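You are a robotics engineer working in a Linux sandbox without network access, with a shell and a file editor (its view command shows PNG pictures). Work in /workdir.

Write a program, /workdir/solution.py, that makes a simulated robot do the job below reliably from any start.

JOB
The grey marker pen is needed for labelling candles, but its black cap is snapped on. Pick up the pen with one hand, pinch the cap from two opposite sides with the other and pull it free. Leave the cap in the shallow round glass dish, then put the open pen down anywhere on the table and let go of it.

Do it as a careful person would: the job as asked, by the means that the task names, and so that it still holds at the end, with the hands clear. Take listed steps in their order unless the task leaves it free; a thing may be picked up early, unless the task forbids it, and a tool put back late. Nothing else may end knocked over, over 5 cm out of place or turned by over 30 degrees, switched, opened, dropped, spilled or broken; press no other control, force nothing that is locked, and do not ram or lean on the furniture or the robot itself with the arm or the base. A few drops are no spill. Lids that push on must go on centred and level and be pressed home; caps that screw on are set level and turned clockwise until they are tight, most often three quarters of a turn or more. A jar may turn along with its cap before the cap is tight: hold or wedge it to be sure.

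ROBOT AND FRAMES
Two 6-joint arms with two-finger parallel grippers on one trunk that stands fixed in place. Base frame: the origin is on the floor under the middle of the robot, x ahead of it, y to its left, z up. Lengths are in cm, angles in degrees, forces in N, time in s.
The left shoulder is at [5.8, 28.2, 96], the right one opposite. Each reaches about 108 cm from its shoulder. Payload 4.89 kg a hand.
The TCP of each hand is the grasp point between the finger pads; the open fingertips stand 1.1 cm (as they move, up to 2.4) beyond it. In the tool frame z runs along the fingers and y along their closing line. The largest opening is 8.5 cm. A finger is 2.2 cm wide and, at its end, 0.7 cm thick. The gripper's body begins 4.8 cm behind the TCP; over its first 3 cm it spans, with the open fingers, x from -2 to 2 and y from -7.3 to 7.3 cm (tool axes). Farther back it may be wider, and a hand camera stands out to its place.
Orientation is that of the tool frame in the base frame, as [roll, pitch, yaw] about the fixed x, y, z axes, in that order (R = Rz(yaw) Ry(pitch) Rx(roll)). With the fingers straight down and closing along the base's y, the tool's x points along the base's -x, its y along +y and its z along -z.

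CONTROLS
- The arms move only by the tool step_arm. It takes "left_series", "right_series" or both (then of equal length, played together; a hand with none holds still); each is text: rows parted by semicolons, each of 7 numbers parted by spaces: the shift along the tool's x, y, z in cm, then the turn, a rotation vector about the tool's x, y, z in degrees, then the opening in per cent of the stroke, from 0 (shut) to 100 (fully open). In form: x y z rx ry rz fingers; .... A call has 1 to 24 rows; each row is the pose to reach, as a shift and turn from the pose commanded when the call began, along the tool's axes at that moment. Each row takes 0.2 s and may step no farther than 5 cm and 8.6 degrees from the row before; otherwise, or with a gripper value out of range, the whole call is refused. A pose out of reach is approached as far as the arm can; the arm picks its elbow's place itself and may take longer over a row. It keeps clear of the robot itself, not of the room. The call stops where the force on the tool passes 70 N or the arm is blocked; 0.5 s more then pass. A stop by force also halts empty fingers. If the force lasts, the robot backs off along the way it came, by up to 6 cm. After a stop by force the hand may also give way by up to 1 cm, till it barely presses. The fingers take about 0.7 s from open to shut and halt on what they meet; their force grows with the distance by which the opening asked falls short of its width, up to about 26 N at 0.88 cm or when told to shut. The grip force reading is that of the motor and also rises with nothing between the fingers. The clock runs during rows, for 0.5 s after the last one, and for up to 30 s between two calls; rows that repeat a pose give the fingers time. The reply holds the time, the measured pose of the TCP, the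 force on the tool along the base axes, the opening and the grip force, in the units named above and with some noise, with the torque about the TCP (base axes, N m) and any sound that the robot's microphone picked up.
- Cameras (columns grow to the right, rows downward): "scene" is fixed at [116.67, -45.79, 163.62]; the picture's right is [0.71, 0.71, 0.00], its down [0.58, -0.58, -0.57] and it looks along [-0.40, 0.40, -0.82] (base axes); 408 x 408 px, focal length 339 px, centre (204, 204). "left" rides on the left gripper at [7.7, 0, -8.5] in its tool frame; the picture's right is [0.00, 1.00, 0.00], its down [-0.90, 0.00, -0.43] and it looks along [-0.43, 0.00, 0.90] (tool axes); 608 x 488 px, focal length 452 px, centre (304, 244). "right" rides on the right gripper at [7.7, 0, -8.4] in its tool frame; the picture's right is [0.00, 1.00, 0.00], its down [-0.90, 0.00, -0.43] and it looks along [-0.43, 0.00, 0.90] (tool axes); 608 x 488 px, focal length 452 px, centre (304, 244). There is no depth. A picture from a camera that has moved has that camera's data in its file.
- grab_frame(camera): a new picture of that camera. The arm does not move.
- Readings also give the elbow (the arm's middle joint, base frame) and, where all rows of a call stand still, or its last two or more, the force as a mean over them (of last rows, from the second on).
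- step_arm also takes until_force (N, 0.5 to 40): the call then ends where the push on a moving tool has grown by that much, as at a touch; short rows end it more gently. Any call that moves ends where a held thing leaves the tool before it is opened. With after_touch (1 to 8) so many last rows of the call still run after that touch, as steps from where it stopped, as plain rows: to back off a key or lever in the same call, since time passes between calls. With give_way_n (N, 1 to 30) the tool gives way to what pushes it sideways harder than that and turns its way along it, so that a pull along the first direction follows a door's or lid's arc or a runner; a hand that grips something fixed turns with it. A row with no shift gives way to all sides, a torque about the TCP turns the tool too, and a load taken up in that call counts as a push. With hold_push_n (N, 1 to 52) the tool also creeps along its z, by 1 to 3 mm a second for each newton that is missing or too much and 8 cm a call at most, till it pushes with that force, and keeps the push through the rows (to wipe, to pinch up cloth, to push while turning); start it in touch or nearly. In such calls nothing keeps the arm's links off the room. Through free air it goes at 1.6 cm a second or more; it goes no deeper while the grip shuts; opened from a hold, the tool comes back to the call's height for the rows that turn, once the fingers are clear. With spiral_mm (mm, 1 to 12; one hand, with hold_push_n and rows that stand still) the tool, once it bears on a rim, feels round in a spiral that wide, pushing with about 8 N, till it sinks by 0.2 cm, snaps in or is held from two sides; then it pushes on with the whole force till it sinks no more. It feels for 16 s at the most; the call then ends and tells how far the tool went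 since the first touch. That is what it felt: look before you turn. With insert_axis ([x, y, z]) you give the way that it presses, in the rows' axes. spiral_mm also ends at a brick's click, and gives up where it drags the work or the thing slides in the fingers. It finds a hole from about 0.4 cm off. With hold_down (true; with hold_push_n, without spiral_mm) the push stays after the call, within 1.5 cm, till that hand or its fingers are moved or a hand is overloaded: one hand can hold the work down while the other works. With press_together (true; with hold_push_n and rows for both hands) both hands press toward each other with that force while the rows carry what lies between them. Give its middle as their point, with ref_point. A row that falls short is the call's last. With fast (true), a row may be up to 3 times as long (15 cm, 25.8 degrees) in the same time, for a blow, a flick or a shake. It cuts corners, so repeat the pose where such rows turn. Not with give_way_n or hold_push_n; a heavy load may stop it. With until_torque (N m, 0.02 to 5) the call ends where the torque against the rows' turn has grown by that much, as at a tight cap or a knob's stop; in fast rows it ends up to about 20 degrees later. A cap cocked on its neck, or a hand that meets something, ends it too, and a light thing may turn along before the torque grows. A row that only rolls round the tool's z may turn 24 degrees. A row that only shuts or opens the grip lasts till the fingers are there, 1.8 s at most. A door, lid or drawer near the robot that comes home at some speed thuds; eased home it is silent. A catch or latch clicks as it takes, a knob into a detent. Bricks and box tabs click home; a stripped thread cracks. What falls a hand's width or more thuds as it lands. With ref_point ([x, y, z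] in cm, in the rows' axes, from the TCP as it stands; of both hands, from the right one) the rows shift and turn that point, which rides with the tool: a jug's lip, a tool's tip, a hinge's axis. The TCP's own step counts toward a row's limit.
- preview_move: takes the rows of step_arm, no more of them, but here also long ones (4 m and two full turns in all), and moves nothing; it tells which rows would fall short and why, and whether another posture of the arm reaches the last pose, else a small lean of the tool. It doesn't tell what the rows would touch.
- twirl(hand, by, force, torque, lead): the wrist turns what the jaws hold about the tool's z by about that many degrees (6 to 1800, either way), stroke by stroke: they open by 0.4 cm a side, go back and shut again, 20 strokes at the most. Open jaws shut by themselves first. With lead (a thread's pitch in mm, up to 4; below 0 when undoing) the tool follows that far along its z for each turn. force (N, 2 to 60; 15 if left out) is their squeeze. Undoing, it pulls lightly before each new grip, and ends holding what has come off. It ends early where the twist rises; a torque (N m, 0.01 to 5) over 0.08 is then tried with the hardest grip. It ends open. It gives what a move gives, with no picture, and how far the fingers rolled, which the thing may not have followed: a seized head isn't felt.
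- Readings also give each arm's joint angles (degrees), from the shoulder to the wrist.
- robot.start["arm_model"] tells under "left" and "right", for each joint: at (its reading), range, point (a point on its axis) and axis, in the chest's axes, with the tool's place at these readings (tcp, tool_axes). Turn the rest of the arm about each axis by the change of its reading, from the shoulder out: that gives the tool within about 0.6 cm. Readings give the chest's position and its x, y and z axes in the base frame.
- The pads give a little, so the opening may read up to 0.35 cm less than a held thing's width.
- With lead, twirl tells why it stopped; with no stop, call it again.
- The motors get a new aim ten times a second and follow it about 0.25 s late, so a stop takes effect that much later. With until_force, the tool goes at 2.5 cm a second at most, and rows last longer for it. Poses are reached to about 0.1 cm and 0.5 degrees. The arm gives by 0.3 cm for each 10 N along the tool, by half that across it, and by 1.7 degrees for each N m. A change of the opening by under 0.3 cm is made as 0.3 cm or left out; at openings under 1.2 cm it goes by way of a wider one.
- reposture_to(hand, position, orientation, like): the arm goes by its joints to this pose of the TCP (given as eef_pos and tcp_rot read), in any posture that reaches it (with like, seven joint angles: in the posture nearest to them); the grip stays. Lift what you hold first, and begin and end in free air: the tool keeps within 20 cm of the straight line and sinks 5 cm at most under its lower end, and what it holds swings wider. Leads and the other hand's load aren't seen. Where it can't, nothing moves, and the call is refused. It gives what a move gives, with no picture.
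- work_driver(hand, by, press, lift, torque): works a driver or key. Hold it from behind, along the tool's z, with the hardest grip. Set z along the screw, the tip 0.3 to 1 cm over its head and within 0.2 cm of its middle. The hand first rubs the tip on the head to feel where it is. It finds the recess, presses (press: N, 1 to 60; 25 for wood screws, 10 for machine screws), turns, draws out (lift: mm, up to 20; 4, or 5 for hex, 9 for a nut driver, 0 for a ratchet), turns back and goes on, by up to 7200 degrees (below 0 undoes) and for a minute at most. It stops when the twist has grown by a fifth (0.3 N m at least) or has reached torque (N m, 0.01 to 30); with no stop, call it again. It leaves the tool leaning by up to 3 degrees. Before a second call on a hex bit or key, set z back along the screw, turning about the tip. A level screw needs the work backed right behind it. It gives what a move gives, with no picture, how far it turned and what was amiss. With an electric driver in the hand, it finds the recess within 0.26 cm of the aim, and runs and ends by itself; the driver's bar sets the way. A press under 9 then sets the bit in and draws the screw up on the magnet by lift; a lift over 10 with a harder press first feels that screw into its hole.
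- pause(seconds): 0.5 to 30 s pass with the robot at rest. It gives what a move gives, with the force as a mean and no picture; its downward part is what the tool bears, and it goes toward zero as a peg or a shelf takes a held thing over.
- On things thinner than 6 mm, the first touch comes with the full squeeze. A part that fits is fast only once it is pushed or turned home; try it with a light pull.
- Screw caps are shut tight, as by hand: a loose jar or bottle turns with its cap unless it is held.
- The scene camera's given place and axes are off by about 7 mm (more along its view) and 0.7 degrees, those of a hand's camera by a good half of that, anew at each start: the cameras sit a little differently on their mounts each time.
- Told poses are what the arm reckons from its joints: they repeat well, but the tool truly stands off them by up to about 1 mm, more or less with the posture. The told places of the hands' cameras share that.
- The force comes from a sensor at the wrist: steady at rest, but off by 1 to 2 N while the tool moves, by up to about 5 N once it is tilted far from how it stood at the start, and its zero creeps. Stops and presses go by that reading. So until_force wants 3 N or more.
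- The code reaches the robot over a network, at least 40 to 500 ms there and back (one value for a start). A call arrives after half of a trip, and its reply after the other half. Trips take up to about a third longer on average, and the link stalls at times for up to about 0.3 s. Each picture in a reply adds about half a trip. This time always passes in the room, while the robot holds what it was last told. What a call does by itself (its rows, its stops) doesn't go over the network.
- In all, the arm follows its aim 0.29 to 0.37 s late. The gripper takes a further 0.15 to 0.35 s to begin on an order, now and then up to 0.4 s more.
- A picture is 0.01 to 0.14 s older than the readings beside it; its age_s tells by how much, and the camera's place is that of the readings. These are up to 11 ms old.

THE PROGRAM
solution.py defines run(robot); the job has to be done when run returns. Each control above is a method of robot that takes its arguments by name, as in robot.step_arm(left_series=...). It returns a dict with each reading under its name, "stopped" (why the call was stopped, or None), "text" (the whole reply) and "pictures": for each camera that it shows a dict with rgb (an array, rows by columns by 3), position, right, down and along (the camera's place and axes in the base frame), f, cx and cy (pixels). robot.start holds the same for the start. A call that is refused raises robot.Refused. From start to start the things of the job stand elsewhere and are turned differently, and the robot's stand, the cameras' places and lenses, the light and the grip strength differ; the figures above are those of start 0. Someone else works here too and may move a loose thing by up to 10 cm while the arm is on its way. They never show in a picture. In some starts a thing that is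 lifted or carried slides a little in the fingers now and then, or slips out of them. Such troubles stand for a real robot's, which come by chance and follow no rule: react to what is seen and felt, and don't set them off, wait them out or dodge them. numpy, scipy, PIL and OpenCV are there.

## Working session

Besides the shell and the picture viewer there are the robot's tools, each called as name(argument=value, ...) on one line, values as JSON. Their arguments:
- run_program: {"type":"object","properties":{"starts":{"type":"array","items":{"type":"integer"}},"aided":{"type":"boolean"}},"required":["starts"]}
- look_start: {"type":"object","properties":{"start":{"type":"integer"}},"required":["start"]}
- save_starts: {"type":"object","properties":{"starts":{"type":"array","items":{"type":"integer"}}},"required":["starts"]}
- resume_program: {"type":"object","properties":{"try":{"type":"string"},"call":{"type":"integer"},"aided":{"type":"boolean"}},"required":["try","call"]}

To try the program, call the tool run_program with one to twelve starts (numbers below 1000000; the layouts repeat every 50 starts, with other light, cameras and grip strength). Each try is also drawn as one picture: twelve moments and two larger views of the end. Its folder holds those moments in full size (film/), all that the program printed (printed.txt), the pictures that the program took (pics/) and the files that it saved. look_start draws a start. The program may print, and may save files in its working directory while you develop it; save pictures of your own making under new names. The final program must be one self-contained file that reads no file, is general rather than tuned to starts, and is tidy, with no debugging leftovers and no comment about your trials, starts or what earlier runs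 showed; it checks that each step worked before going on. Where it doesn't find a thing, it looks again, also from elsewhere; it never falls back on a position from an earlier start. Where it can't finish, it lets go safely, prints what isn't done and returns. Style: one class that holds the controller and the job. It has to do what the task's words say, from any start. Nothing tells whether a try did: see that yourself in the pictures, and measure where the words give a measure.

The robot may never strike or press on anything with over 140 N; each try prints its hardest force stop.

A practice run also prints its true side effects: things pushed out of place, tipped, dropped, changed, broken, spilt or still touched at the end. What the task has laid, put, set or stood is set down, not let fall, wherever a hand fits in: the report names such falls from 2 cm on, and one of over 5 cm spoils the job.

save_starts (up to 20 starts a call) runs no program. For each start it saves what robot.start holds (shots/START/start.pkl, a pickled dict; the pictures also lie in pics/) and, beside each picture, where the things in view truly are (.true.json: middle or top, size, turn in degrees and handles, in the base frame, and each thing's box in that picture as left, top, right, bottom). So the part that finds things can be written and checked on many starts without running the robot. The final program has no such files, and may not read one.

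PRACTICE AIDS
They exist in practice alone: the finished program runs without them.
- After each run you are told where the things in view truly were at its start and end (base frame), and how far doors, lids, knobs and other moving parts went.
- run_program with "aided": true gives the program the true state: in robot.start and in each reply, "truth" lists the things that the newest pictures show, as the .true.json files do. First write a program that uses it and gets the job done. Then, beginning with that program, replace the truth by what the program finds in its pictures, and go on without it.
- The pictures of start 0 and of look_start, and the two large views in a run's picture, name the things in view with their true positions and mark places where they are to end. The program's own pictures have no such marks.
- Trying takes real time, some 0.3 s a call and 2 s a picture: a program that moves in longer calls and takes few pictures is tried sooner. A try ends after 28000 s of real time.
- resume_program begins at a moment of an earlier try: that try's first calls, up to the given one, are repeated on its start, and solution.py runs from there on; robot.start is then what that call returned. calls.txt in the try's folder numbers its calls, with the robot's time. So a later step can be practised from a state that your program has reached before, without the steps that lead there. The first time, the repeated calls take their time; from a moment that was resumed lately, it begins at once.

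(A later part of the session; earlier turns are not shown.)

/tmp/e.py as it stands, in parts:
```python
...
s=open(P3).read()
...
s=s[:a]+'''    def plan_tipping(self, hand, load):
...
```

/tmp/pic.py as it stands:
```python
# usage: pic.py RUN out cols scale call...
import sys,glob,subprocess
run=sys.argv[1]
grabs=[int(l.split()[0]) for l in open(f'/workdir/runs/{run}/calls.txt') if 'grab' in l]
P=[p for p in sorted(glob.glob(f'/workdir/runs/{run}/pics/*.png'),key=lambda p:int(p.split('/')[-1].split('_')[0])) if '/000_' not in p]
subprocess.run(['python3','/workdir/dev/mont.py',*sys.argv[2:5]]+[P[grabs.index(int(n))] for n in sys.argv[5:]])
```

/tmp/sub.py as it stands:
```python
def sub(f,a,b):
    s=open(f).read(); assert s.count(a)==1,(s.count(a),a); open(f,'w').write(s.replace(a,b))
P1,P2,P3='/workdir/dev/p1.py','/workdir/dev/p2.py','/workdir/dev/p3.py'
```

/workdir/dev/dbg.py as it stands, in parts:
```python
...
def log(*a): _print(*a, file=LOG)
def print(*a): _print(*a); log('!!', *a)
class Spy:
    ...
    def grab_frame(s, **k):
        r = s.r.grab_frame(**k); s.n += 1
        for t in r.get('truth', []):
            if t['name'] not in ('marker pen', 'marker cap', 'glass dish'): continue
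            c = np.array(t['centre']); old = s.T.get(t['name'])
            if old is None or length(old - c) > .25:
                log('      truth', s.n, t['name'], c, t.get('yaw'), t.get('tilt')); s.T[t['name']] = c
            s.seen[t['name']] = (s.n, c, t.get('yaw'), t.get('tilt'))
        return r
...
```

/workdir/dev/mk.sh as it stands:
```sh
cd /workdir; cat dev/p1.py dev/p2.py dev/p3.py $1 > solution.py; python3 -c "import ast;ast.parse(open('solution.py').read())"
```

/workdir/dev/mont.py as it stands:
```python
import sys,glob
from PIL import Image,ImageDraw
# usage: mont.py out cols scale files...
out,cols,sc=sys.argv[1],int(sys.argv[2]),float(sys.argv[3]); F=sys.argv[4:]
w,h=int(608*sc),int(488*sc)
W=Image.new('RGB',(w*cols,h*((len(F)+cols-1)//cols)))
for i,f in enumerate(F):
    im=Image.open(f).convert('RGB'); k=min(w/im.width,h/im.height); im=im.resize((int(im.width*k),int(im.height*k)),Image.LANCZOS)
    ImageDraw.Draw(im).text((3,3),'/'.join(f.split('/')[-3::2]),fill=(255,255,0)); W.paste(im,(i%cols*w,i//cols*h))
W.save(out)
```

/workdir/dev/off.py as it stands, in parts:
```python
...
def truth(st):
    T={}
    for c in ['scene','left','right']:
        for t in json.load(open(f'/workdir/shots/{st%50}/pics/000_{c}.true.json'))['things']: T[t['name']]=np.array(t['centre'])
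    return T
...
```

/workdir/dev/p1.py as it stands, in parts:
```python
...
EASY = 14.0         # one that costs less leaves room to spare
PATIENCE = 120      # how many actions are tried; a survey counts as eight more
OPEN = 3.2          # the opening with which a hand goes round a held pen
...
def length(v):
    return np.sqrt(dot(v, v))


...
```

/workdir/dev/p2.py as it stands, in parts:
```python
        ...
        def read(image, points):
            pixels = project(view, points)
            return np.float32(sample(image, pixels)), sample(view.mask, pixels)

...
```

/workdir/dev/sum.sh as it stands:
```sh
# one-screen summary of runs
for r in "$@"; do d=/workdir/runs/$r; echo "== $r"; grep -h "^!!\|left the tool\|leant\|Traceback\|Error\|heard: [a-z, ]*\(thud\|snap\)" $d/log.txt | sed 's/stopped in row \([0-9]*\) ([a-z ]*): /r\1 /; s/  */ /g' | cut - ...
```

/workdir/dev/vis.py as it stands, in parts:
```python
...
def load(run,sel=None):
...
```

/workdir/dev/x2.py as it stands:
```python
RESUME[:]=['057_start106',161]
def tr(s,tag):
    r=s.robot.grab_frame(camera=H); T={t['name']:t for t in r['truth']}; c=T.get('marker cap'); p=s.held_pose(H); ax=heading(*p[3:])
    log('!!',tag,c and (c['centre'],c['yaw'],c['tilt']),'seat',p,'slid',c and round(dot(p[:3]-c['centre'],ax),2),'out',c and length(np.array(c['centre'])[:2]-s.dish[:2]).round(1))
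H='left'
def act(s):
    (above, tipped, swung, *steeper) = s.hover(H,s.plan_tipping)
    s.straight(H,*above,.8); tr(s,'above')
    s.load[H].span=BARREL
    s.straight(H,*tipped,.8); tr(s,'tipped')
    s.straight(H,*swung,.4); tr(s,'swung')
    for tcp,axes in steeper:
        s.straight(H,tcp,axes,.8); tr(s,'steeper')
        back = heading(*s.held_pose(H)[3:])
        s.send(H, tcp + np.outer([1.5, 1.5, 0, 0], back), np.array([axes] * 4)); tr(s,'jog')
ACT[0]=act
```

```bash
cd /workdir; grep "^!!\|plan" runs/060_start100/log.txt | cut -c1-200; sed -i "s/'057_start100',154/'057_start106',161/; s/^H='right'/H='left'/" dev/x2.py; sh dev/mk.sh "dev/dbg.py dev/x2.py"
```

```text
  plan tip the cap into the dish [117.86 -17.05  14.46   6.19   5.61  32.02  43.02   0.51  -1.47] cost 5.7
!! above ([116.4, -18.7, 82.4], 0.0, 125) seat [ 116.29  -18.78   82.87 -170.72  -24.01] slid 0.3 out 1.6
!! tipped ([117.0, -18.7, 78.0], -7.0, 136) seat [ 116.5   -18.84   78.96 -171.    -32.01] slid 0.95 out 1.5
!! swung ([116.2, -17.2, 76.9], 63.0, 90) seat [ 114.15  -16.06   80.01 -158.2   -31.97] slid 2.9 out 0.8
!! steeper ([116.2, -17.2, 76.9], 63.0, 90) seat [ 115.97  -17.56   78.73 -165.6   -37.72] slid 1.37 out 0.8
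!! jog ([116.2, -17.2, 76.9], 63.0, 90) seat [ 116.1   -17.54   78.8  -165.7   -37.4 ] slid 1.3 out 0.8
!! steeper ([116.2, -17.2, 76.9], 63.0, 90) seat [ 115.92  -17.62   78.99 -165.64  -42.92] slid 1.7 out 0.8
!! jog ([116.2, -17.2, 76.9], 63.0, 90) seat [ 115.86  -17.44   79.   -165.14  -42.92] slid 1.72 out 0.8
!! end calls 172 t 342 cpu 6
```

resume_program(try="057_start106", call=161, aided=true)

```text
start 106: the program ran to its end; ended at 344 s after 17 calls; force stops 0; side effects: marker is still touched; picture: runs/061_start106/film.png
truly, at the start (base frame, cm): marker pen middle [102.0, 2.2, 85.0], turned 0.0 degrees; glass dish middle [120.5, -2.2, 76.7], turned 165.0 degrees; round scale power key middle [86.2, -36.2, 77.8], slid to -0.0 (shut 0.0, open 0.1); round scale tare key middle [86.4, -27.7, 77.8], slid to -0.0 (shut 0.0, open 0.1); bar spoon middle [97.1, -48.9, 88.8], turned -116.0 degrees; round scale middle [92.7, -32.1, 76.9], turned -92.0 degrees; shallow plastic cup middle [86.8, -57.1, 77.1], turned -90.0 degrees; small steel jug middle [96.1, -54.2, 81.1], turned 67.0 degrees; tall steel jug middle [95.7, -13.6, 82.1], turned -29.0 degrees
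truly, at the end (base frame, cm): marker pen middle [111.9, 2.5, 82.9], turned 119.0 degrees; glass dish middle [120.5, -2.2, 76.7], turned 165.0 degrees; candle middle [102.0, 3.0, 80.3], turned -90.0 degrees; small clear jar middle [113.2, 16.2, 80.3], turned -90.0 degrees; marker cap middle [117.9, -1.0, 77.4], turned 85.0 degrees; white candle jar middle [121.4, 13.5, 81.1], turned -90.0 degrees; wick holder middle [110.6, -14.7, 86.5], turned -78.0 degrees; grey candle jar middle [110.5, -14.5, 81.1], turned -90.0 degrees; tall steel jug middle [95.7, -13.6, 82.1], turned -29.0 degrees; wooden pot middle [111.1, 28.4, 79.0], turned -90.0 degrees; laminated recipe card middle [128.6, -11.5, 83.8], turned -90.0 degrees; card stand middle [128.5, -11.7, 77.7], turned -90.0 degrees; black box lid middle [135.6, 17.6, 79.6], turned -88.0 degrees; black box middle [135.6, 17.6, 77.9], turned -88.0 degrees; card stand middle [107.0, -29.8, 77.7], turned -34.0 degrees; round scale tare key middle [86.4, -27.7, 77.8], slid to -0.0 (shut 0.0, open 0.1)
truly, parts that move: round scale power key slides from 0 (shut) to 1 (open) mm: -0 at the start, -0 to -0 on the way, -0 at the end; round scale tare key slides from 0 (shut) to 1 (open) mm: -0 at the start, -0 to -0 on the way, -0 at the end; thermometer trigger slides from 0 (shut) to 5 (open) mm: -0 at the start, -0 to -0 on the way, -0 at the end
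end calls 178 t 343 cpu 6
```

```bash
cd /workdir; grep "^!!\|plan" runs/061_start106/log.txt | cut -c1-200
```

```text
  plan tip the cap into the dish [118.74  -1.11 -26.91  -3.22   4.27  33.6   40.72   1.55   1.44] cost 36.1
!! above ([117.8, 0.7, 81.1], 104.0, 126) seat [117.56   0.83  81.52 157.9  -24.04] slid 0.42 out 4.0
!! tipped ([118.4, 0.5, 78.1], 111.0, 135) seat [117.75   0.76  79.05 158.06 -33.56] slid 1.11 out 3.4
!! swung ([117.9, -1.0, 77.4], 85.0, 109) seat [114.99  -1.22  79.98 145.96 -33.49] slid 3.34 out 2.9
!! steeper ([117.9, -1.0, 77.4], 85.0, 109) seat [116.68  -0.11  78.75 153.13 -37.2 ] slid 2.0 out 2.9
!! jog ([117.9, -1.0, 77.4], 85.0, 109) seat [116.68   0.02  78.74 153.13 -37.2 ] slid 2.04 out 2.9
!! steeper ([117.9, -1.0, 77.4], 85.0, 109) seat [115.94   0.3   78.82 153.22 -40.81] slid 2.7 out 2.9
!! jog ([117.9, -1.0, 77.4], 85.0, 109) seat [115.91   0.42  78.97 153.34 -40.71] slid 2.85 out 2.9
!! end calls 178 t 343 cpu 6
```

```bash
cd /workdir; ls runs/057_start106 runs/057_start106/pics | head -20; cat > /tmp/t56.py <<'E'
import glob,json,numpy as np,os
n=0
for d in sorted(glob.glob('/workdir/runs/0[2-9]*')):
    fs=sorted(glob.glob(d+'/pics/*.true.json'),key=lambda p:int(os.path.basename(p).split('_')[0]))
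    if not fs: continue
    n+=1; seen={}; out=[]
    for k,f in enumerate(fs):
        T=json.load(open(f)); T=T['things'] if isinstance(T,dict) and 'things' in T else T
        for t in T:
            if t['name'].startswith('marker'): continue
            c=np.array(t['centre']); L=seen.setdefault(t['name'],[])
            if not any(np.linalg.norm(c-o)<1 for o in L):
                if L and min(np.linalg.norm(c-o) for o in L)<11 and k>0: out.append((os.path.basename(f),t['name'],c.tolist(),[o.tolist() for o in L]))
                L.append(c)
    if out: print(d[-14:],out[:2])
print(n)
E
python3 /tmp/t56.py | cut -c1-260
```

```text
runs/057_start106:
calls.txt
film
film.png
fits.pkl
log.txt
map1.pkl
pics
printed.txt
solution.py
states.pkl

runs/057_start106/pics:
000_left.json
000_left.png
000_right.json
000_right.png
000_scene.json
000_scene.png
006_left.json
0
```

```bash
cd /workdir; for d in runs/0[2-9]*; do [ -f $d/log.txt ] && n=$(grep -c "truth.*glass dish" $d/log.txt) && [ $n -gt 1 ] && echo $d $(grep "truth.*glass dish" $d/log.txt | sed 's/  */ /g; s/glass dish//; s/truth//' | tr '\n' ';' | cut -c1-200); done | tail -20; python3 - <<'E'
exec(open('/tmp/sub.py').read())
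sub('/workdir/dev/dbg.py',"""            if t['name'] not in ('marker pen', 'marker cap', 'glass dish'): continue
""","""            if not t['name'].startswith('marker'):
                c = np.array(t['centre']); L = s.T.setdefault('all ' + t['name'], []); d = min([length(c - o) for o in L] + [99])
                if d > .6:
                    L.append(c)
                    if d < 12: log('!! moved', s.n, t['name'], c, '%.1f' % d)
            if t['name'] not in ('marker pen', 'marker cap', 'glass dish'): continue
""")
E
sed -i 's/^PATIENCE = 120/PATIENCE = 60 /' dev/p1.py; sh dev/mk.sh dev/dbg.py; sed -i 's/^PATIENCE = 60 /PATIENCE = 120/' dev/p1.py
```

```text
runs/034_start122 5 [105. -19.9 76.7] -90.0 0; 137 [104.7 -19.5 76.7] -90.0 0;
runs/035_start23 5 [115. -24.9 76.7] -90.0 0; 136 [114.2 -24.4 76.7] -94.0 0;
runs/035_start24 5 [110. -29.9 76.7] -90.0 0; 137 [109.7 -29.5 76.7] -90.0 0;
runs/035_start25 5 [110. -24.9 76.7] -90.0 0; 136 [109.6 -24.6 76.7] -90.0 0;
runs/035_start26 5 [110. -19.9 76.7] -90.0 0; 136 [109.7 -19.5 76.7] -90.0 0;
runs/035_start28 5 [105. -19.9 76.7] -90.0 0; 136 [104.8 -19.5 76.7] -90.0 0;
runs/038_start29 5 [115. -24.9 76.7] -90.0 0; 137 [114.3 -24.4 76.7] -93.0 0;
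runs/041_start24 5 [110. -29.9 76.7] -90.0 0; 136 [109.7 -29.5 76.7] -90.0 0;
runs/047_start33 5 [105. -19.9 76.7] -90.0 0; 145 [104.7 -19.4 76.7] -90.0 0;
runs/047_start34 5 [115. -24.8 76.7] -90.0 0; 144 [114.5 -24.3 76.7] -91.0 0;
runs/049_start24 5 [110. -29.9 76.7] -90.0 0; 135 [109.8 -29.5 76.7] -90.0 0;
runs/057_start140 5 [110. -24.9 76.7] -90.0 0; 136 [109.8 -25.1 76.7] -96.0 0;
```

run_program(starts=[160,161,162,163,164,165], aided=true)

```text
start 160: the program ran to its end; ended at 346 s after 155 calls; force stops 0; side effects: none; picture: runs/062_start160/film.png
truly, at the start (base frame, cm): marker pen middle [92.0, -2.8, 85.0], turned 0.0 degrees; glass dish middle [105.0, -29.9, 76.7], turned -90.0 degrees; round scale tare key middle [76.4, -32.7, 77.8], slid to -0.0 (shut 0.0, open 0.1); round scale power key middle [76.2, -41.2, 77.8], slid to -0.0 (shut 0.0, open 0.1); tall steel jug middle [85.7, -18.6, 82.1], turned -29.0 degrees; round scale middle [82.7, -37.1, 76.9], turned -92.0 degrees
truly, at the end (base frame, cm): marker pen middle [83.1, 14.8, 76.5], turned -23.0 degrees; glass dish middle [104.7, -29.6, 76.7], turned -90.0 degrees; bar spoon middle [87.1, -53.9, 88.8], turned -116.0 degrees; round scale power key middle [76.2, -41.2, 77.8], slid to -0.0 (shut 0.0, open 0.1); small steel jug middle [86.1, -59.2, 81.1], turned 67.0 degrees; shallow plastic cup middle [76.8, -62.1, 77.1], turned -90.0 degrees; round scale tare key middle [76.4, -32.7, 77.8], slid to -0.0 (shut 0.0, open 0.1); round scale middle [82.7, -37.1, 76.9], turned -92.0 degrees
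truly, parts that move: round scale tare key slides from 0 (shut) to 1 (open) mm: -0 at the start, -0 to -0 on the way, -0 at the end; round scale power key slides from 0 (shut) to 1 (open) mm: -0 at the start, -0 to -0 on the way, -0 at the end; thermometer trigger slides from 0 (shut) to 5 (open) mm: -0 at the start, -0 to -0 on the way, -0 at the end
end calls 155 t 345 cpu 86

start 161: the program ran to its end; ended at 381 s after 203 calls; force stops 0; side effects: none; picture: runs/062_start161/film.png
truly, at the start (base frame, cm): marker pen middle [102.0, 7.2, 85.0], turned 0.0 degrees; glass dish middle [115.0, -19.9, 76.7], turned -90.0 degrees; marker cap middle [101.9, 13.0, 85.0], turned 0.0 degrees; round scale tare key middle [86.4, -22.7, 77.8], slid to -0.0 (shut 0.0, open 0.1); round scale power key middle [86.2, -31.2, 77.8], slid to -0.0 (shut 0.0, open 0.1)
truly, at the end (base frame, cm): marker pen middle [92.3, 25.8, 76.5], turned 151.0 degrees; glass dish middle [115.0, -19.9, 76.7], turned -90.0 degrees; bar spoon middle [97.1, -43.9, 88.8], turned -116.0 degrees; shallow plastic cup middle [86.8, -52.1, 77.1], turned -90.0 degrees
truly, parts that move: round scale tare key slides from 0 (shut) to 1 (open) mm: -0 at the start, -0 to -0 on the way, -0 at the end; round scale power key slides from 0 (shut) to 1 (open) mm: -0 at the start, -0 to -0 on the way, -0 at the end; thermometer trigger slides from 0 (shut) to 5 (open) mm: -0 at the start, -0 to -0 on the way, -0 at the end
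end calls 203 t 380 cpu 98

start 162: the program ran to its end; ended at 489 s after 203 calls; force stops 0; side effects: none; picture: runs/062_start162/film.png
truly, at the start (base frame, cm): marker pen middle [97.0, 7.2, 85.0], turned 0.0 degrees; glass dish middle [110.0, -19.9, 76.7], turned -90.0 degrees; round scale tare key middle [81.4, -22.7, 77.8], slid to -0.0 (shut 0.0, open 0.1); hot plate plug middle [99.7, 53.0, 83.8], turned 90.0 degrees; round scale power key middle [81.2, -31.2, 77.8], slid to -0.0 (shut 0.0, open 0.1); marker cap middle [96.9, 13.0, 85.0], turned 0.0 degrees; tall steel jug middle [90.7, -8.6, 82.1], turned -29.0 degrees; round scale middle [87.7, -27.1, 76.9], turned -92.0 degrees; wooden pot middle [106.1, 33.4, 79.0], turned -90.0 degrees
truly, at the end (base frame, cm): marker pen middle [89.0, 28.9, 76.5], turned 42.0 degrees; glass dish middle [110.0, -19.9, 76.7], turned -90.0 degrees; bar spoon middle [92.1, -43.9, 88.8], turned -116.0 degrees; shallow plastic cup middle [81.8, -52.1, 77.1], turned -90.0 degrees; small steel jug middle [91.1, -49.2, 81.1], turned 67.0 degrees; round scale power key middle [81.2, -31.2, 77.8], slid to -0.0 (shut 0.0, open 0.1)
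truly, parts that move: round scale tare key slides from 0 (shut) to 1 (open) mm: -0 at the start, -0 to -0 on the way, -0 at the end; round scale power key slides from 0 (shut) to 1 (open) mm: -0 at the start, -0 to -0 on the way, -0 at the end; thermometer trigger slides from 0 (shut) to 5 (open) mm: -0 at the start, -0 to -0 on the way, -0 at the end
Setback: the open pen has slipped from the left hand.
Setback: the left hand has missed its grip.
end calls 203 t 488 cpu 102

start 163: the program ran to its end; ended at 275 s after 154 calls; force stops 0; side effects: none; picture: runs/062_start163/film.png
truly, at the start (base frame, cm): marker pen middle [92.0, 2.2, 85.0], turned 0.0 degrees; glass dish middle [105.0, -24.9, 76.7], turned -90.0 degrees; round scale tare key middle [76.4, -27.7, 77.8], slid to -0.0 (shut 0.0, open 0.1); round scale power key middle [76.2, -36.2, 77.8], slid to -0.0 (shut 0.0, open 0.1); bar spoon middle [87.1, -48.9, 88.8], turned -116.0 degrees; round scale middle [82.7, -32.1, 76.9], turned -92.0 degrees; tall steel jug middle [85.7, -13.6, 82.1], turned -29.0 degrees; small steel jug middle [86.1, -54.2, 81.1], turned 67.0 degrees; shallow plastic cup middle [76.8, -57.1, 77.1], turned -90.0 degrees; card stand middle [97.0, -29.8, 77.7], turned -34.0 degrees; wick holder middle [100.6, -14.7, 86.5], turned -78.0 degrees; glass beaker middle [98.6, -45.4, 79.6], turned -80.0 degrees; wick middle [100.5, -14.5, 84.5], turned -90.0 degrees; thermometer trigger middle [102.5, -36.7, 77.9], slid to -0.0 (shut 0.0, open 0.5); grey candle jar middle [100.5, -14.5, 81.1], turned -90.0 degrees
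truly, at the end (base frame, cm): marker pen middle [80.4, 22.7, 76.5], turned -1.0 degrees; glass dish middle [104.7, -24.5, 76.7], turned -90.0 degrees; bar spoon middle [87.1, -48.9, 88.8], turned -116.0 degrees; shallow plastic cup middle [76.8, -57.1, 77.1], turned -90.0 degrees; round scale power key middle [76.2, -36.2, 77.8], slid to -0.0 (shut 0.0, open 0.1); small steel jug middle [86.1, -54.2, 81.1], turned 67.0 degrees; hot plate plug middle [94.7, 48.0, 83.8], turned 90.0 degrees; round scale tare key middle [76.4, -27.7, 77.8], slid to -0.0 (shut 0.0, open 0.1); round scale middle [82.7, -32.1, 76.9], turned -92.0 degrees; wick holder middle [99.6, -53.8, 86.5], turned -128.0 degrees
truly, parts that move: round scale tare key slides from 0 (shut) to 1 (open) mm: -0 at the start, -0 to -0 on the way, -0 at the end; round scale power key slides from 0 (shut) to 1 (open) mm: -0 at the start, -0 to -0 on the way, -0 at the end; thermometer trigger slides from 0 (shut) to 5 (open) mm: -0 at the start, -0 to -0 on the way, -0 at the end
end calls 154 t 275 cpu 72

start 164: the program ran to its end; ended at 303 s after 155 calls; force stops 0; side effects: none; picture: runs/062_start164/film.png
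truly, at the start (base frame, cm): marker pen middle [92.0, 7.2, 85.0], turned 0.0 degrees; glass dish middle [105.0, -19.9, 76.7], turned -90.0 degrees; round scale tare key middle [76.4, -22.7, 77.8], slid to -0.0 (shut 0.0, open 0.1); round scale power key middle [76.2, -31.2, 77.8], slid to -0.0 (shut 0.0, open 0.1); marker cap middle [91.9, 13.0, 85.0], turned 0.0 degrees; round scale middle [82.7, -27.1, 76.9], turned -92.0 degrees; tall steel jug middle [85.7, -8.6, 82.1], turned -29.0 degrees
truly, at the end (base frame, cm): marker pen middle [83.3, 25.0, 76.5], turned -27.0 degrees; glass dish middle [104.7, -19.4, 76.7], turned -90.0 degrees; bar spoon middle [87.1, -43.9, 88.8], turned -116.0 degrees; shallow plastic cup middle [76.8, -52.1, 77.1], turned -90.0 degrees; small steel jug middle [86.1, -49.2, 81.1], turned 67.0 degrees; round scale power key middle [76.2, -31.2, 77.8], slid to -0.0 (shut 0.0, open 0.1); wick holder middle [99.6, -48.8, 86.5], turned -128.0 degrees
truly, parts that move: round scale tare key slides from 0 (shut) to 1 (open) mm: -0 at the start, -0 to -0 on the way, -0 at the end; round scale power key slides from 0 (shut) to 1 (open) mm: -0 at the start, -0 to -0 on the way, -0 at the end; thermometer trigger slides from 0 (shut) to 5 (open) mm: -0 at the start, -0 to -0 on the way, -0 at the end
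end calls 155 t 303 cpu 83

start 165: the program ran to its end; ended at 350 s after 184 calls; force stops 0; side effects: none; picture: runs/062_start165/film.png
truly, at the start (base frame, cm): marker pen middle [102.0, 2.2, 85.0], turned 0.0 degrees; glass dish middle [115.0, -24.9, 76.7], turned -90.0 degrees; round scale tare key middle [86.4, -27.7, 77.8], slid to -0.0 (shut 0.0, open 0.1); round scale power key middle [86.2, -36.2, 77.8], slid to -0.0 (shut 0.0, open 0.1); round scale middle [92.7, -32.1, 76.9], turned -92.0 degrees; tall steel jug middle [95.7, -13.6, 82.1], turned -29.0 degrees
truly, at the end (base frame, cm): marker pen middle [91.5, 21.2, 76.5], turned -15.0 degrees; glass dish middle [114.4, -24.3, 76.7], turned -92.0 degrees; shallow plastic cup middle [86.8, -57.1, 77.1], turned -90.0 degrees; round scale power key middle [86.2, -36.2, 77.8], slid to -0.0 (shut 0.0, open 0.1)
truly, parts that move: round scale tare key slides from 0 (shut) to 1 (open) mm: -0 at the start, -0 to -0 on the way, -0 at the end; round scale power key slides from 0 (shut) to 1 (open) mm: -0 at the start, -0 to -0 on the way, -0 at the end; thermometer trigger slides from 0 (shut) to 5 (open) mm: -0 at the start, -0 to -0 on the way, -0 at the end
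Setback: the open pen has slipped from the left hand.
end calls 184 t 350 cpu 102
```

```bash
cd /workdir; sh dev/sum.sh $(cd runs; ls -d 062_*)
```

```text
== 062_start160
!! moved 96 dried flower [ 96.1 -69. 78.7] 1.8
!! moved 96 dried flower [ 97.3 -68.5 78.7] 1.3
!! moved 96 dried flower [ 96. -67.4 77.6] 1.3
!! moved 96 dried flower [ 95.6 -68.5 77.6] 1.2
!! end calls 155 t 345 cpu 86
 truth 135 marker cap [104.6 -30.2 77. ] -62.0 90
== 062_start161
!! moved 92 dried flower [106.1 -59. 78.7] 1.8
!! moved 92 dried flower [107.3 -58.5 78.7] 1.3
!! moved 96 dried flower [105.6 -58.5 77.6] 1.3
!! moved 96 dried flower [106. -57.4 77.6] 1.2
!! slid 0.8 [-0.49 -0.6 -0.07 2.35 1.31]
!! end calls 203 t 380 cpu 98
 truth 166 marker cap [114. -20.2 76.9] -31.0 90
== 062_start162
!! moved 92 dried flower [101.1 -59. 78.7] 1.8
!! moved 92 dried flower [102.3 -58.5 78.7] 1.3
!! moved 92 dried flower [101. -57.4 77.6] 1.3
!! moved 92 dried flower [100.6 -58.5 77.6] 1.2
!! moved 96 dried flower [102.2 -57.8 77.6] 1.3
!! moved 96 dried flower [100.6 -57.9 76.6] 1.2
 >> 143 left r4 the held thing left the tool; the comman ['heard: thud'] [91.84, 23.82, 86.39] F [-1.2, 0.8, 0.2] w 0.0 3.24
!! Setback: the open pen has slipped from the left hand.
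!! Setback: the left hand has missed its grip.
!! end calls 203 t 488 cpu 102
 truth 137 marker cap [109.3 -20. 77. ] 11.0 90
== 062_start163
!! moved 92 dried flower [ 97.3 -63.5 78.7] 1.3
!! moved 94 dried flower [ 96.1 -64. 78.7] 1.3
!! moved 94 dried flower [ 96. -62.4 77.6] 1.3
!! moved 94 dried flower [ 95.6 -63.5 77.6] 1.2
!! moved 96 dried flower [ 97.2 -62.8 77.6] 1.3
!! moved 96 dried flower [ 95.6 -62.9 76.6] 1.2
!! end calls 154 t 275 cpu 72
 truth 135 marker cap [104.4 -25.8 77. ] 117.0 90
== 062_start164
!! moved 92 dried flower [ 97.3 -58.5 78.7] 1.3
!! moved 92 dried flower [ 96.1 -59. 78.7] 1.3
!! moved 92 dried flower [ 96. -57.4 77.6] 1.3
!! moved 92 dried flower [ 97.2 -57.8 77.6] 1.3
!! moved 92 dried flower [ 95.6 -58.5 77.6] 1.2
!! moved 96 dried flower [ 95.6 -57.9 76.6] 1.2
!! end calls 155 t 303 cpu 83
 truth 135 marker cap [104.6 -20.2 76.9] 116.0 90
== 062_start165
!! moved 96 dried flower [106.1 -64. 78.7] 1.8
!! moved 96 dried flower [107.3 -63.5 78.7] 1.3
!! moved 96 dried flower [106. -62.4 77.6] 1.3
!! moved 96 dried flower [105.6 -63.5 77.6] 1.2
!! moved 135 glass dish [114.4 -24.3 76.7] 0.8
 >> 145 left r3 the held thing left the tool; the comman [] [99.79, 22.65, 84.41] F [-0.9, 1.0, -1.0] w 0.0 3.24
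!! Setback: the open pen has slipped from the left hand.
!! end calls 184 t 350 cpu 102
 truth 135 marker cap [113.9 -24.9 76.9] 130.0 90
```

```bash
cd /workdir; sed -i "s/if not t\['name'\].startswith('marker'):/if not t['name'].startswith(('marker','dried')):/" dev/dbg.py; sed -n '/^\[13[0-9].*set_down/,$p' runs/062_start162/log.txt | grep -v dried | cut -c1-170 | head -70
```

```text
(no output)
```

```bash
cd /workdir; grep -v dried runs/062_start162/log.txt | sed -n '/place_cap/,$p' | cut -c1-170 | head -70
```

```text
[124 t=276] place_cap right
  plan set the cap in the dish [108.9  -21.17 -70.53  57.06  71.09] cost 7.3
      truth 127 marker cap [108.8 -21.1  84. ] 18.0 31
   stays 1 True 0.50
[127 t=288] set_down right
    >> 129 right stopped in row 6 (right hand): the force on the tool changed by as muc [] [107.28, -20.97, 80.34] F [2.0, 2.0, 3.0] w 1.04 1.04
[133 t=301] inspect_dish right
      truth 137 marker cap [109.3 -20.   77. ] 11.0 90
   stays 2 True 0.78
   find_part [109.28 -20.03  76.9  -79.93  -0.  ] 0.91  | cap al 0.02 ac 0.10 yaw -1 dip -0
   stays 2 True 0.78
[139 t=321] lay left
  plan lay the open pen down [ 89.58  30.65 248.94  -0.    -0.66] cost 3.3
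    >> 143 left stopped in row 4 (left hand): the held thing left the tool; the comman ['heard: thud'] [91.84, 23.82, 86.39] F [-1.2, 0.8, 0.2] w 0.0 3.24
!! Setback: the open pen has slipped from the left hand.
  plan take hold [-0.   -0.    2.37 -0.01] cost 1.6
  plan take hold [ 0.   -0.   -2.57 -0.01] cost 0.8
[143 t=342] inspect_lying left the open pen -1
      truth 146 marker pen [91.1 25.1 76.5] 66.0 90
   fit_pen [ 85.61  27.27  76.6  -23.34  -0.01] 0.84  | pen al -0.10 ac 0.20 yaw 1 dip -0
   find_part [ 85.61  27.26  76.6  -23.33  -0.  ] 0.94  | pen al -0.09 ac 0.22 yaw 1 dip -0
  plan take hold [ 0.   -0.01  4.84 -0.01] cost 2.0
  plan take hold [-0.   -0.    1.34 -0.01] cost 1.0
[153 t=362] inspect_lying left the open pen -1
   fit_pen [ 85.68  27.29  76.57 -23.39  -0.01] 0.82  | pen al -0.04 ac 0.16 yaw 1 dip -0
[158 t=378] pick left the open pen 6.6
  plan take hold [ 0.   -0.    1.73 -0.01] cost 1.0
   glance [0.03 0.01 0.  ]
[161 t=383] pinch left 6.598710098854055
!! Setback: the left hand has missed its grip.
  plan take hold [-0.   -0.01  5.11 -0.01] cost 2.0
[166 t=395] inspect_lying left the open pen 1
      truth 170 marker pen [87.6 33.4 76.5] 66.0 90
   fit_pen [ 83.76  27.74  76.6  -21.72  -0.  ] 0.12  | pen al 4.33 ac 6.68 yaw 2 dip -0
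   find_part [ 82.21  35.64  76.6  -23.58   0.  ] 0.97  | pen al -0.04 ac 0.14 yaw 0 dip 0
  plan take hold [ 0.   -0.    2.9  -0.01] cost 1.2
[177 t=421] inspect_lying left the open pen 1
   fit_pen [ 82.18  35.67  76.59 -23.59  -0.  ] 0.84  | pen al -0.08 ac 0.13 yaw 0 dip -0
[182 t=436] pick left the open pen 6.6
  plan take hold [ 0.   -0.    3.08 -0.01] cost 1.3
   glance [-0.12  0.07 -0.  ]
[185 t=442] pinch left 6.598636083875404
  w 1.0 3.24 F [-1.1, -0.6, 2.8] [0.7, 0.3, 0.5]
[189 t=453] lay left
  plan lay the open pen down [ 85.05  33.3  -47.82  -0.     0.1 ] cost 1.8
[190 t=458] set_down left
    >> 192 left stopped in row 7 (left hand): the force on the tool changed by as much [] [89.45, 28.55, 78.48] F [-0.8, 0.1, 0.8] w 1.0 3.24
[196 t=471] inspect_lying left the open pen 1
      truth 199 marker pen [89.  28.9 76.5] 42.0 90
   fit_pen [ 85.    33.14  76.55 -47.96  -0.01] 0.84  | pen al -0.03 ac 0.15 yaw 0 dip -0
!! end calls 203 t 488 cpu 102
```

```bash
cd /workdir; sed -i 's/^PATIENCE = 120/PATIENCE = 60 /' dev/p1.py; sh dev/mk.sh dev/dbg.py; sed -i 's/^PATIENCE = 60 /PATIENCE = 120/' dev/p1.py
```

```text
(no output)
```

run_program(starts=[152,153,154,157,158,159], aided=true)

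```text
start 152: the program ran to its end; ended at 468 s after 204 calls; force stops 0; side effects: none; picture: runs/063_start152/film.png
truly, at the start (base frame, cm): marker pen middle [92.0, 2.2, 85.0], turned 0.0 degrees; glass dish middle [106.1, -3.2, 76.7], turned 0.0 degrees; round scale tare key middle [76.4, -27.7, 77.8], slid to -0.0 (shut 0.0, open 0.1); round scale power key middle [76.2, -36.2, 77.8], slid to -0.0 (shut 0.0, open 0.1); round scale middle [82.7, -32.1, 76.9], turned -92.0 degrees; tall steel jug middle [85.7, -13.6, 82.1], turned -29.0 degrees; marker cap middle [91.9, 8.0, 85.0], turned 0.0 degrees
truly, at the end (base frame, cm): marker pen middle [77.8, 8.9, 76.5], turned 0.0 degrees; glass dish middle [106.1, -3.2, 76.7], turned 0.0 degrees; shallow plastic cup middle [76.8, -57.1, 77.1], turned -90.0 degrees; round scale power key middle [76.2, -36.2, 77.8], slid to -0.0 (shut 0.0, open 0.1); small steel jug middle [86.1, -54.2, 81.1], turned 67.0 degrees; round scale tare key middle [76.4, -27.7, 77.8], slid to -0.0 (shut 0.0, open 0.1); round scale middle [82.7, -32.1, 76.9], turned -92.0 degrees; wick holder middle [99.6, -53.8, 86.5], turned -128.0 degrees
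truly, parts that move: round scale tare key slides from 0 (shut) to 1 (open) mm: -0 at the start, -0 to -0 on the way, -0 at the end; round scale power key slides from 0 (shut) to 1 (open) mm: -0 at the start, -0 to -0 on the way, -0 at the end; thermometer trigger slides from 0 (shut) to 5 (open) mm: -0 at the start, -0 to -0 on the way, -0 at the end
end calls 204 t 467 cpu 95

start 153: the program ran to its end; ended at 426 s after 205 calls; force stops 0; side effects: none; picture: runs/063_start153/film.png
truly, at the start (base frame, cm): marker pen middle [97.0, 2.2, 85.0], turned 0.0 degrees; glass dish middle [116.9, -21.1, 76.7], turned -165.0 degrees; round scale tare key middle [81.4, -27.7, 77.8], slid to -0.0 (shut 0.0, open 0.1); tall steel jug middle [90.7, -13.6, 82.1], turned -29.0 degrees; round scale middle [87.7, -32.1, 76.9], turned -92.0 degrees; bar spoon middle [92.1, -48.9, 88.8], turned -116.0 degrees; wick holder middle [105.6, -14.7, 86.5], turned -78.0 degrees
truly, at the end (base frame, cm): marker pen middle [88.2, 20.7, 76.5], turned -38.0 degrees; glass dish middle [116.9, -21.1, 76.7], turned -165.0 degrees; bar spoon middle [92.1, -48.9, 88.8], turned -116.0 degrees; shallow plastic cup middle [81.8, -57.1, 77.1], turned -90.0 degrees; round scale power key middle [81.2, -36.2, 77.8], slid to -0.0 (shut 0.0, open 0.1); small steel jug middle [91.1, -54.2, 81.1], turned 67.0 degrees
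truly, parts that move: round scale tare key slides from 0 (shut) to 1 (open) mm: -0 at the start, -0 to -0 on the way, -0 at the end; round scale power key slides from 0 (shut) to 1 (open) mm: -0 at the start, -0 to -0 on the way, -0 at the end; thermometer trigger slides from 0 (shut) to 5 (open) mm: -0 at the start, -0 to -0 on the way, -0 at the end
Setback: the pen does not sit in the left hand as it did.
end calls 205 t 426 cpu 94

start 154: the program ran to its end; ended at 386 s after 197 calls; force stops 0; side effects: none; picture: runs/063_start154/film.png
truly, at the start (base frame, cm): marker pen middle [102.0, 7.2, 85.0], turned 0.0 degrees; glass dish middle [122.3, -15.7, 76.7], turned -99.0 degrees; round scale tare key middle [86.4, -22.7, 77.8], slid to -0.0 (shut 0.0, open 0.1); round scale power key middle [86.2, -31.2, 77.8], slid to -0.0 (shut 0.0, open 0.1); marker cap middle [101.9, 13.0, 85.0], turned 0.0 degrees; round scale middle [92.7, -27.1, 76.9], turned -92.0 degrees
truly, at the end (base frame, cm): marker pen middle [92.9, 25.9, 76.5], turned -36.0 degrees; glass dish middle [122.3, -15.7, 76.7], turned -99.0 degrees; bar spoon middle [97.1, -43.9, 88.8], turned -116.0 degrees; shallow plastic cup middle [86.8, -52.1, 77.1], turned -90.0 degrees
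truly, parts that move: round scale tare key slides from 0 (shut) to 1 (open) mm: -0 at the start, -0 to -0 on the way, -0 at the end; round scale power key slides from 0 (shut) to 1 (open) mm: -0 at the start, -0 to -0 on the way, -0 at the end; thermometer trigger slides from 0 (shut) to 5 (open) mm: -0 at the start, -0 to -0 on the way, -0 at the end
end calls 197 t 386 cpu 89

start 157: the program ran to its end; ended at 482 s after 202 calls; force stops 0; side effects: none; picture: runs/063_start157/film.png
truly, at the start (base frame, cm): marker pen middle [97.0, 2.2, 85.0], turned 0.0 degrees; glass dish middle [110.0, -0.9, 76.7], turned -128.0 degrees; round scale tare key middle [81.4, -27.7, 77.8], slid to -0.0 (shut 0.0, open 0.1); round scale power key middle [81.2, -36.2, 77.8], slid to -0.0 (shut 0.0, open 0.1); tall steel jug middle [90.7, -13.6, 82.1], turned -29.0 degrees; round scale middle [87.7, -32.1, 76.9], turned -92.0 degrees; marker cap middle [96.9, 8.0, 85.0], turned 0.0 degrees
truly, at the end (base frame, cm): marker pen middle [81.8, 2.2, 76.5], turned 1.0 degrees; glass dish middle [110.0, -0.9, 76.7], turned -128.0 degrees; shallow plastic cup middle [81.8, -57.1, 77.1], turned -90.0 degrees; round scale power key middle [81.2, -36.2, 77.8], slid to -0.0 (shut 0.0, open 0.1); small steel jug middle [91.1, -54.2, 81.1], turned 67.0 degrees
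truly, parts that move: round scale tare key slides from 0 (shut) to 1 (open) mm: -0 at the start, -0 to -0 on the way, -0 at the end; round scale power key slides from 0 (shut) to 1 (open) mm: -0 at the start, -0 to -0 on the way, -0 at the end; thermometer trigger slides from 0 (shut) to 5 (open) mm: -0 at the start, -0 to -0 on the way, -0 at the end
end calls 202 t 481 cpu 96

start 158: the program ran to its end; ended at 395 s after 197 calls; force stops 0; side effects: none; picture: runs/063_start158/film.png
truly, at the start (base frame, cm): marker pen middle [102.0, -2.8, 85.0], turned 0.0 degrees; glass dish middle [122.1, -25.0, 76.7], turned 1.0 degrees; round scale tare key middle [86.4, -32.7, 77.8], slid to -0.0 (shut 0.0, open 0.1); round scale power key middle [86.2, -41.2, 77.8], slid to -0.0 (shut 0.0, open 0.1)
truly, at the end (base frame, cm): marker pen middle [90.4, 17.6, 76.5], turned -10.0 degrees; glass dish middle [122.1, -25.0, 76.7], turned 1.0 degrees; bar spoon middle [97.1, -53.8, 88.8], turned -116.0 degrees; round scale power key middle [86.2, -41.2, 77.8], slid to -0.0 (shut 0.0, open 0.1)
truly, parts that move: round scale tare key slides from 0 (shut) to 1 (open) mm: -0 at the start, -0 to -0 on the way, -0 at the end; round scale power key slides from 0 (shut) to 1 (open) mm: -0 at the start, -0 to -0 on the way, -0 at the end; thermometer trigger slides from 0 (shut) to 5 (open) mm: -0 at the start, -0 to -0 on the way, -0 at the end
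end calls 197 t 395 cpu 91

start 159: the program ran to its end; ended at 1440 s after 692 calls; force stops 0; side effects: marker on the floor; picture: runs/063_start159/film.png
truly, at the start (base frame, cm): marker pen middle [102.0, 2.2, 85.0], turned 0.0 degrees; glass dish middle [119.0, -0.2, 76.7], turned -135.0 degrees; round scale tare key middle [86.4, -27.7, 77.8], slid to -0.0 (shut 0.0, open 0.1); round scale power key middle [86.2, -36.2, 77.8], slid to -0.0 (shut 0.0, open 0.1); tall steel jug middle [95.7, -13.6, 82.1], turned -29.0 degrees
truly, at the end (base frame, cm): marker pen middle [32.1, -11.0, 0.5], turned 149.0 degrees; glass dish middle [119.0, -0.2, 76.7], turned -135.0 degrees; bar spoon middle [97.1, -48.9, 88.8], turned -116.0 degrees; shallow plastic cup middle [86.8, -57.1, 77.1], turned -90.0 degrees; round scale power key middle [86.2, -36.2, 77.8], slid to -0.0 (shut 0.0, open 0.1)
truly, parts that move: round scale tare key slides from 0 (shut) to 1 (open) mm: -0 at the start, -0 to -0 on the way, -0 at the end; round scale power key slides from 0 (shut) to 1 (open) mm: -0 at the start, -0 to -0 on the way, -0 at the end
Setback: the cap does not go over the nib.
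Setback: the pen does not sit in the left hand as it did.
Setback: the open pen is not to be seen.
Setback: the open pen is not to be seen.
Setback: the open pen is not to be seen.
Setback: the open pen is not to be seen.
Setback: the open pen is not to be seen.
Not done: the cap is not in the dish; the open pen is not put down.
end calls 692 t 1426 cpu 185
```

```bash
cd /workdir; sh dev/sum.sh $(cd runs; ls -d 063_*)
```

```text
== 063_start152
!! end calls 204 t 467 cpu 95
 truth 168 marker cap [105.9 -2.7 77. ] 81.0 90
== 063_start153
!! slid 8.6 [ 0.26 0.07 -0.7 9.53 36.71]
!! Setback: the pen does not sit in the left hand as it did.
!! end calls 205 t 426 cpu 94
 truth 174 marker cap [115.9 -21.3 76.9] 75.0 90
== 063_start154
!! end calls 197 t 386 cpu 89
 truth 166 marker cap [120.7 -15.8 77. ] 77.0 90
== 063_start157
!! end calls 202 t 481 cpu 96
 truth 167 marker cap [109.3 -0.6 77. ] 20.0 90
== 063_start158
!! end calls 197 t 395 cpu 91
 truth 165 marker cap [121.4 -24.9 77. ] 81.0 90
== 063_start159
!! slid 0.8 [ 0.26 -0.59 -0.29 2.14 -1.3 ]
!! Setback: the cap does not go over the nib.
!! slid 8.9 [ 3.86 -2.28 7.11 -0.33 -2.54]
!! Setback: the pen does not sit in the left hand as it did.
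 >> 195 left None ['heard: thud, thud'] [75.14, 5.96, 89.17] F [-2.8, 0.4, -0.6] w 1.63 3.2
 >> 196 left None ['heard: thud'] [75.14, 5.96, 89.17] F [-2.5, 0.5, -0.5] w 2.56 3.2
!! Setback: the open pen is not to be seen.
!! Setback: the open pen is not to be seen.
!! Setback: the open pen is not to be seen.
!! Setback: the open pen is not to be seen.
!! Setback: the open pen is not to be seen.
!! Not done: the cap is not in the dish; the open pen is not put down.
!! end calls 692 t 1426 cpu 185
 truth 187 marker cap [85.7 0.6 76.6] 8.0 90
```

```bash
cd /workdir; sed -n '/join/,/^\[19[7-9]\|^\[20/p' runs/063_start159/log.txt | cut -c1-190 | head -120
```

```text
[111 t=232] join left -0.45
  plan pass the pen [ 87.86   8.5   79.4   35.61 -14.21 -61.57  19.19] cost 11.9
      truth 117 marker pen [92.6 11.5 80.7] 59.0 105
      truth 117 marker cap [88.1  8.  79.3] 59.0 105
   fit_pen [ 88.08   7.94  79.12  37.57 -15.39] 0.70  | pen al -0.17 ac 0.06 yaw 69 dip -0 | cap al -0.10 ac 0.16
   fit_pen [ 88.08   7.94  79.12  37.59 -15.38] 0.70  | pen al -0.17 ac 0.07 yaw 69 dip -0 | cap al -0.10 ac 0.16
!! slid 0.8 [ 0.26 -0.59 -0.29  2.14 -1.3 ]
  plan take hold [16.4  -0.    0.13  0.  ] cost 1.4
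[120 t=267] pinch right -0.45
  w 0.96 1.09 F [-1.3, 0.9, 0.3] [-0.1, 0.2, 0.9]
[127 t=285] join right 10.4
  plan pass the pen [ 92.54  -0.04  86.37 129.57 -17.   -24.31   0.25] cost 11.6
      truth 131 marker pen [89.   4.3 88. ] 62.0 107
      truth 131 marker cap [92.5 -0.1 86.4] 62.0 107
   fit_pen [ 92.62   0.03  86.31 129.3  -17.16] 0.66  | pen al -0.04 ac 0.10 yaw 157 dip -0 | cap al -0.07 ac 0.13
   fit_pen [ 92.61   0.03  86.31 129.24 -17.15] 0.66  | pen al -0.04 ac 0.10 yaw 157 dip -0 | cap al -0.07 ac 0.13
  plan take hold [-3.39 -0.   -0.16  0.  ] cost 0.9
[134 t=314] pinch left 10.4
  w 1.02 1.09 F [-1.9, 1.1, 0.0] [1.0, -0.4, 0.6]
    >> 138 right None ['heard: pop'] [95.28, -4.47, 86.23] F [0.9, -0.4, 1.0] w 1.02 1.09
[139 t=329] hang_cap right
  plan pass the pen [ 89.51 -23.84  82.46 121.52 -15.51 216.86  -4.25] cost 11.4
  plan make way [ -3.16  72.68  23.79 117.78  62.77  63.89] cost 3.7
  plan take hold [-8.51 -0.    0.02  0.  ] cost 0.5
[143 t=350] thread right
      truth 144 marker pen [ 86.3 -19.1  83.8] -17.0 107
      truth 144 marker cap [ 91.8 -27.5  81.4] 55.0 106
   sight [ 89.3  -24.7   83.74] moved [ 0.15  0.33 -0.05]
      truth 146 marker cap [ 90.5 -26.4  81.9] 55.0 106
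   sight [ 89.92 -25.61  83.43] moved [-1.14 -0.06 -0.  ]
    >> 148 right stopped in row 14 (right hand): the force on the tool changed by as mu [] [90.58, -26.58, 83.03] F [0.3, -1.4, 0.8] w 0.96 0.99
    >> 149 right stopped in row 2 (right hand): it sank and bears again, or is held fro ['the right tool went since the first touch: [-1.18, 1.86, 0.93]'] [89.33, -24.68, 84.03] F [0.9, -0.6
   felt [ 2.46 -0.02 -0.36]
[150 t=372] thread right
      truth 151 marker pen [ 86.3 -18.8  83.9] -17.0 107
      truth 151 marker cap [ 90.5 -26.4  82.3] 55.0 106
   sight [ 90.05 -25.95  83.72] moved [-0.48  0.03 -0.01]
      truth 153 marker cap [ 91.3 -27.6  82. ] 55.0 106
   sight [ 90.6  -26.78  83.45] moved [-1.02 -0.03 -0.01]
      truth 157 marker cap [ 91.8 -28.4  81.7] 55.0 106
   sight [ 91.38 -28.02  83.04] moved [-1.53 -0.03 -0.02]
[158 t=390] thread right
      truth 159 marker cap [ 93.3 -30.9  80.9] 55.0 106
   sight [ 91.79 -29.58  82.54] moved [-1.62  0.47 -0.09]
      truth 161 marker cap [ 93.  -31.3  80.8] 55.0 106
   sight [ 91.93 -30.23  82.33] moved [-0.66  0.2  -0.04]
      truth 165 marker cap [ 93.1 -31.9  80.6] 55.0 106
   sight [ 92.86 -31.4   81.95] moved [-1.53 -0.18  0.01]
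[166 t=407] thread right
      truth 167 marker cap [ 94.6 -34.4  79.7] 55.0 106
   sight [ 92.72 -33.05  81.42] moved [-1.44  0.97 -0.17]
      truth 169 marker cap [ 93.9 -34.8  79.7] 55.0 106
   sight [ 93.14 -34.44  80.94] moved [-1.47  0.35 -0.08]
    >> 171 right stopped in row 5 (right hand): the force on the tool changed by as muc [] [94.53, -36.64, 80.51] F [-0.5, 1.7, 3.5] w 0.96 0.99
   felt [ 6.92 -0.08  0.29]
[174 t=433] lay right
  plan make way [ -5.24  60.27  71.69 185.93  50.98  20.52] cost 1.7
  plan lay the cap down [86.12 -0.43 98.75  0.   -0.19] cost 5.1
[176 t=447] set_down right
    >> 178 right stopped in row 7 (right hand): the force on the tool changed by as muc [] [85.88, -0.56, 78.44] F [0.2, 1.0, 1.0] w 0.96 0.99
!! Setback: the cap does not go over the nib.
  plan pass the pen [ 92.51 -25.93  81.96 120.29 -11.59 188.07  -6.95] cost 9.9
      truth 187 marker pen [ 85.6 -11.   86.3] -107.0 104
      truth 187 marker cap [85.7  0.6 76.6] 8.0 90
   fit_pen [ 95.03 -25.64  79.32 117.08 -31.88] 0.31  | pen al -12.60 ac 3.66 yaw -46 dip -18
   fit_pen [ 96.36 -28.19  89.07 119.93 -14.18] 0.48  | pen al -13.17 ac 7.69 yaw -43 dip -0
!! slid 8.9 [ 3.86 -2.28  7.11 -0.33 -2.54]
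!! Setback: the pen does not sit in the left hand as it did.
[189 t=485] unload
[189 t=485] lay left
  plan lay the open pen down [ 97.06  14.59 200.56 -13.56   0.28] cost 38.5
[192 t=504] set_down left
    >> 195 left None ['heard: thud, thud'] [75.14, 5.96, 89.17] F [-2.8, 0.4, -0.6] w 1.63 3.2
    >> 196 left None ['heard: thud'] [75.14, 5.96, 89.17] F [-2.5, 0.5, -0.5] w 2.56 3.2
  plan take hold [ -3.05   0.04 -21.46  -0.01] cost 4.0
  plan take hold [11.69  0.   28.78 -0.  ] cost 7.2
[199 t=525] inspect_lying right the open pen 1
```

```bash
cd /workdir; sed -n '134,143p' runs/063_start159/calls.txt | cut -c1-330; python3 /tmp/pic.py 063_start159 /tmp/m.png 3 0.8 131 133 144 146 151 187
```

```text
134 314.4 s step_arm
135 316.4 s step_arm
136 319.6 s step_arm
137 321.8 s step_arm
138 325.8 s step_arm
139 328.6 s step_arm
140 335.5 s step_arm
141 341.4 s step_arm
142 345.6 s step_arm
143 350.1 s step_arm
```

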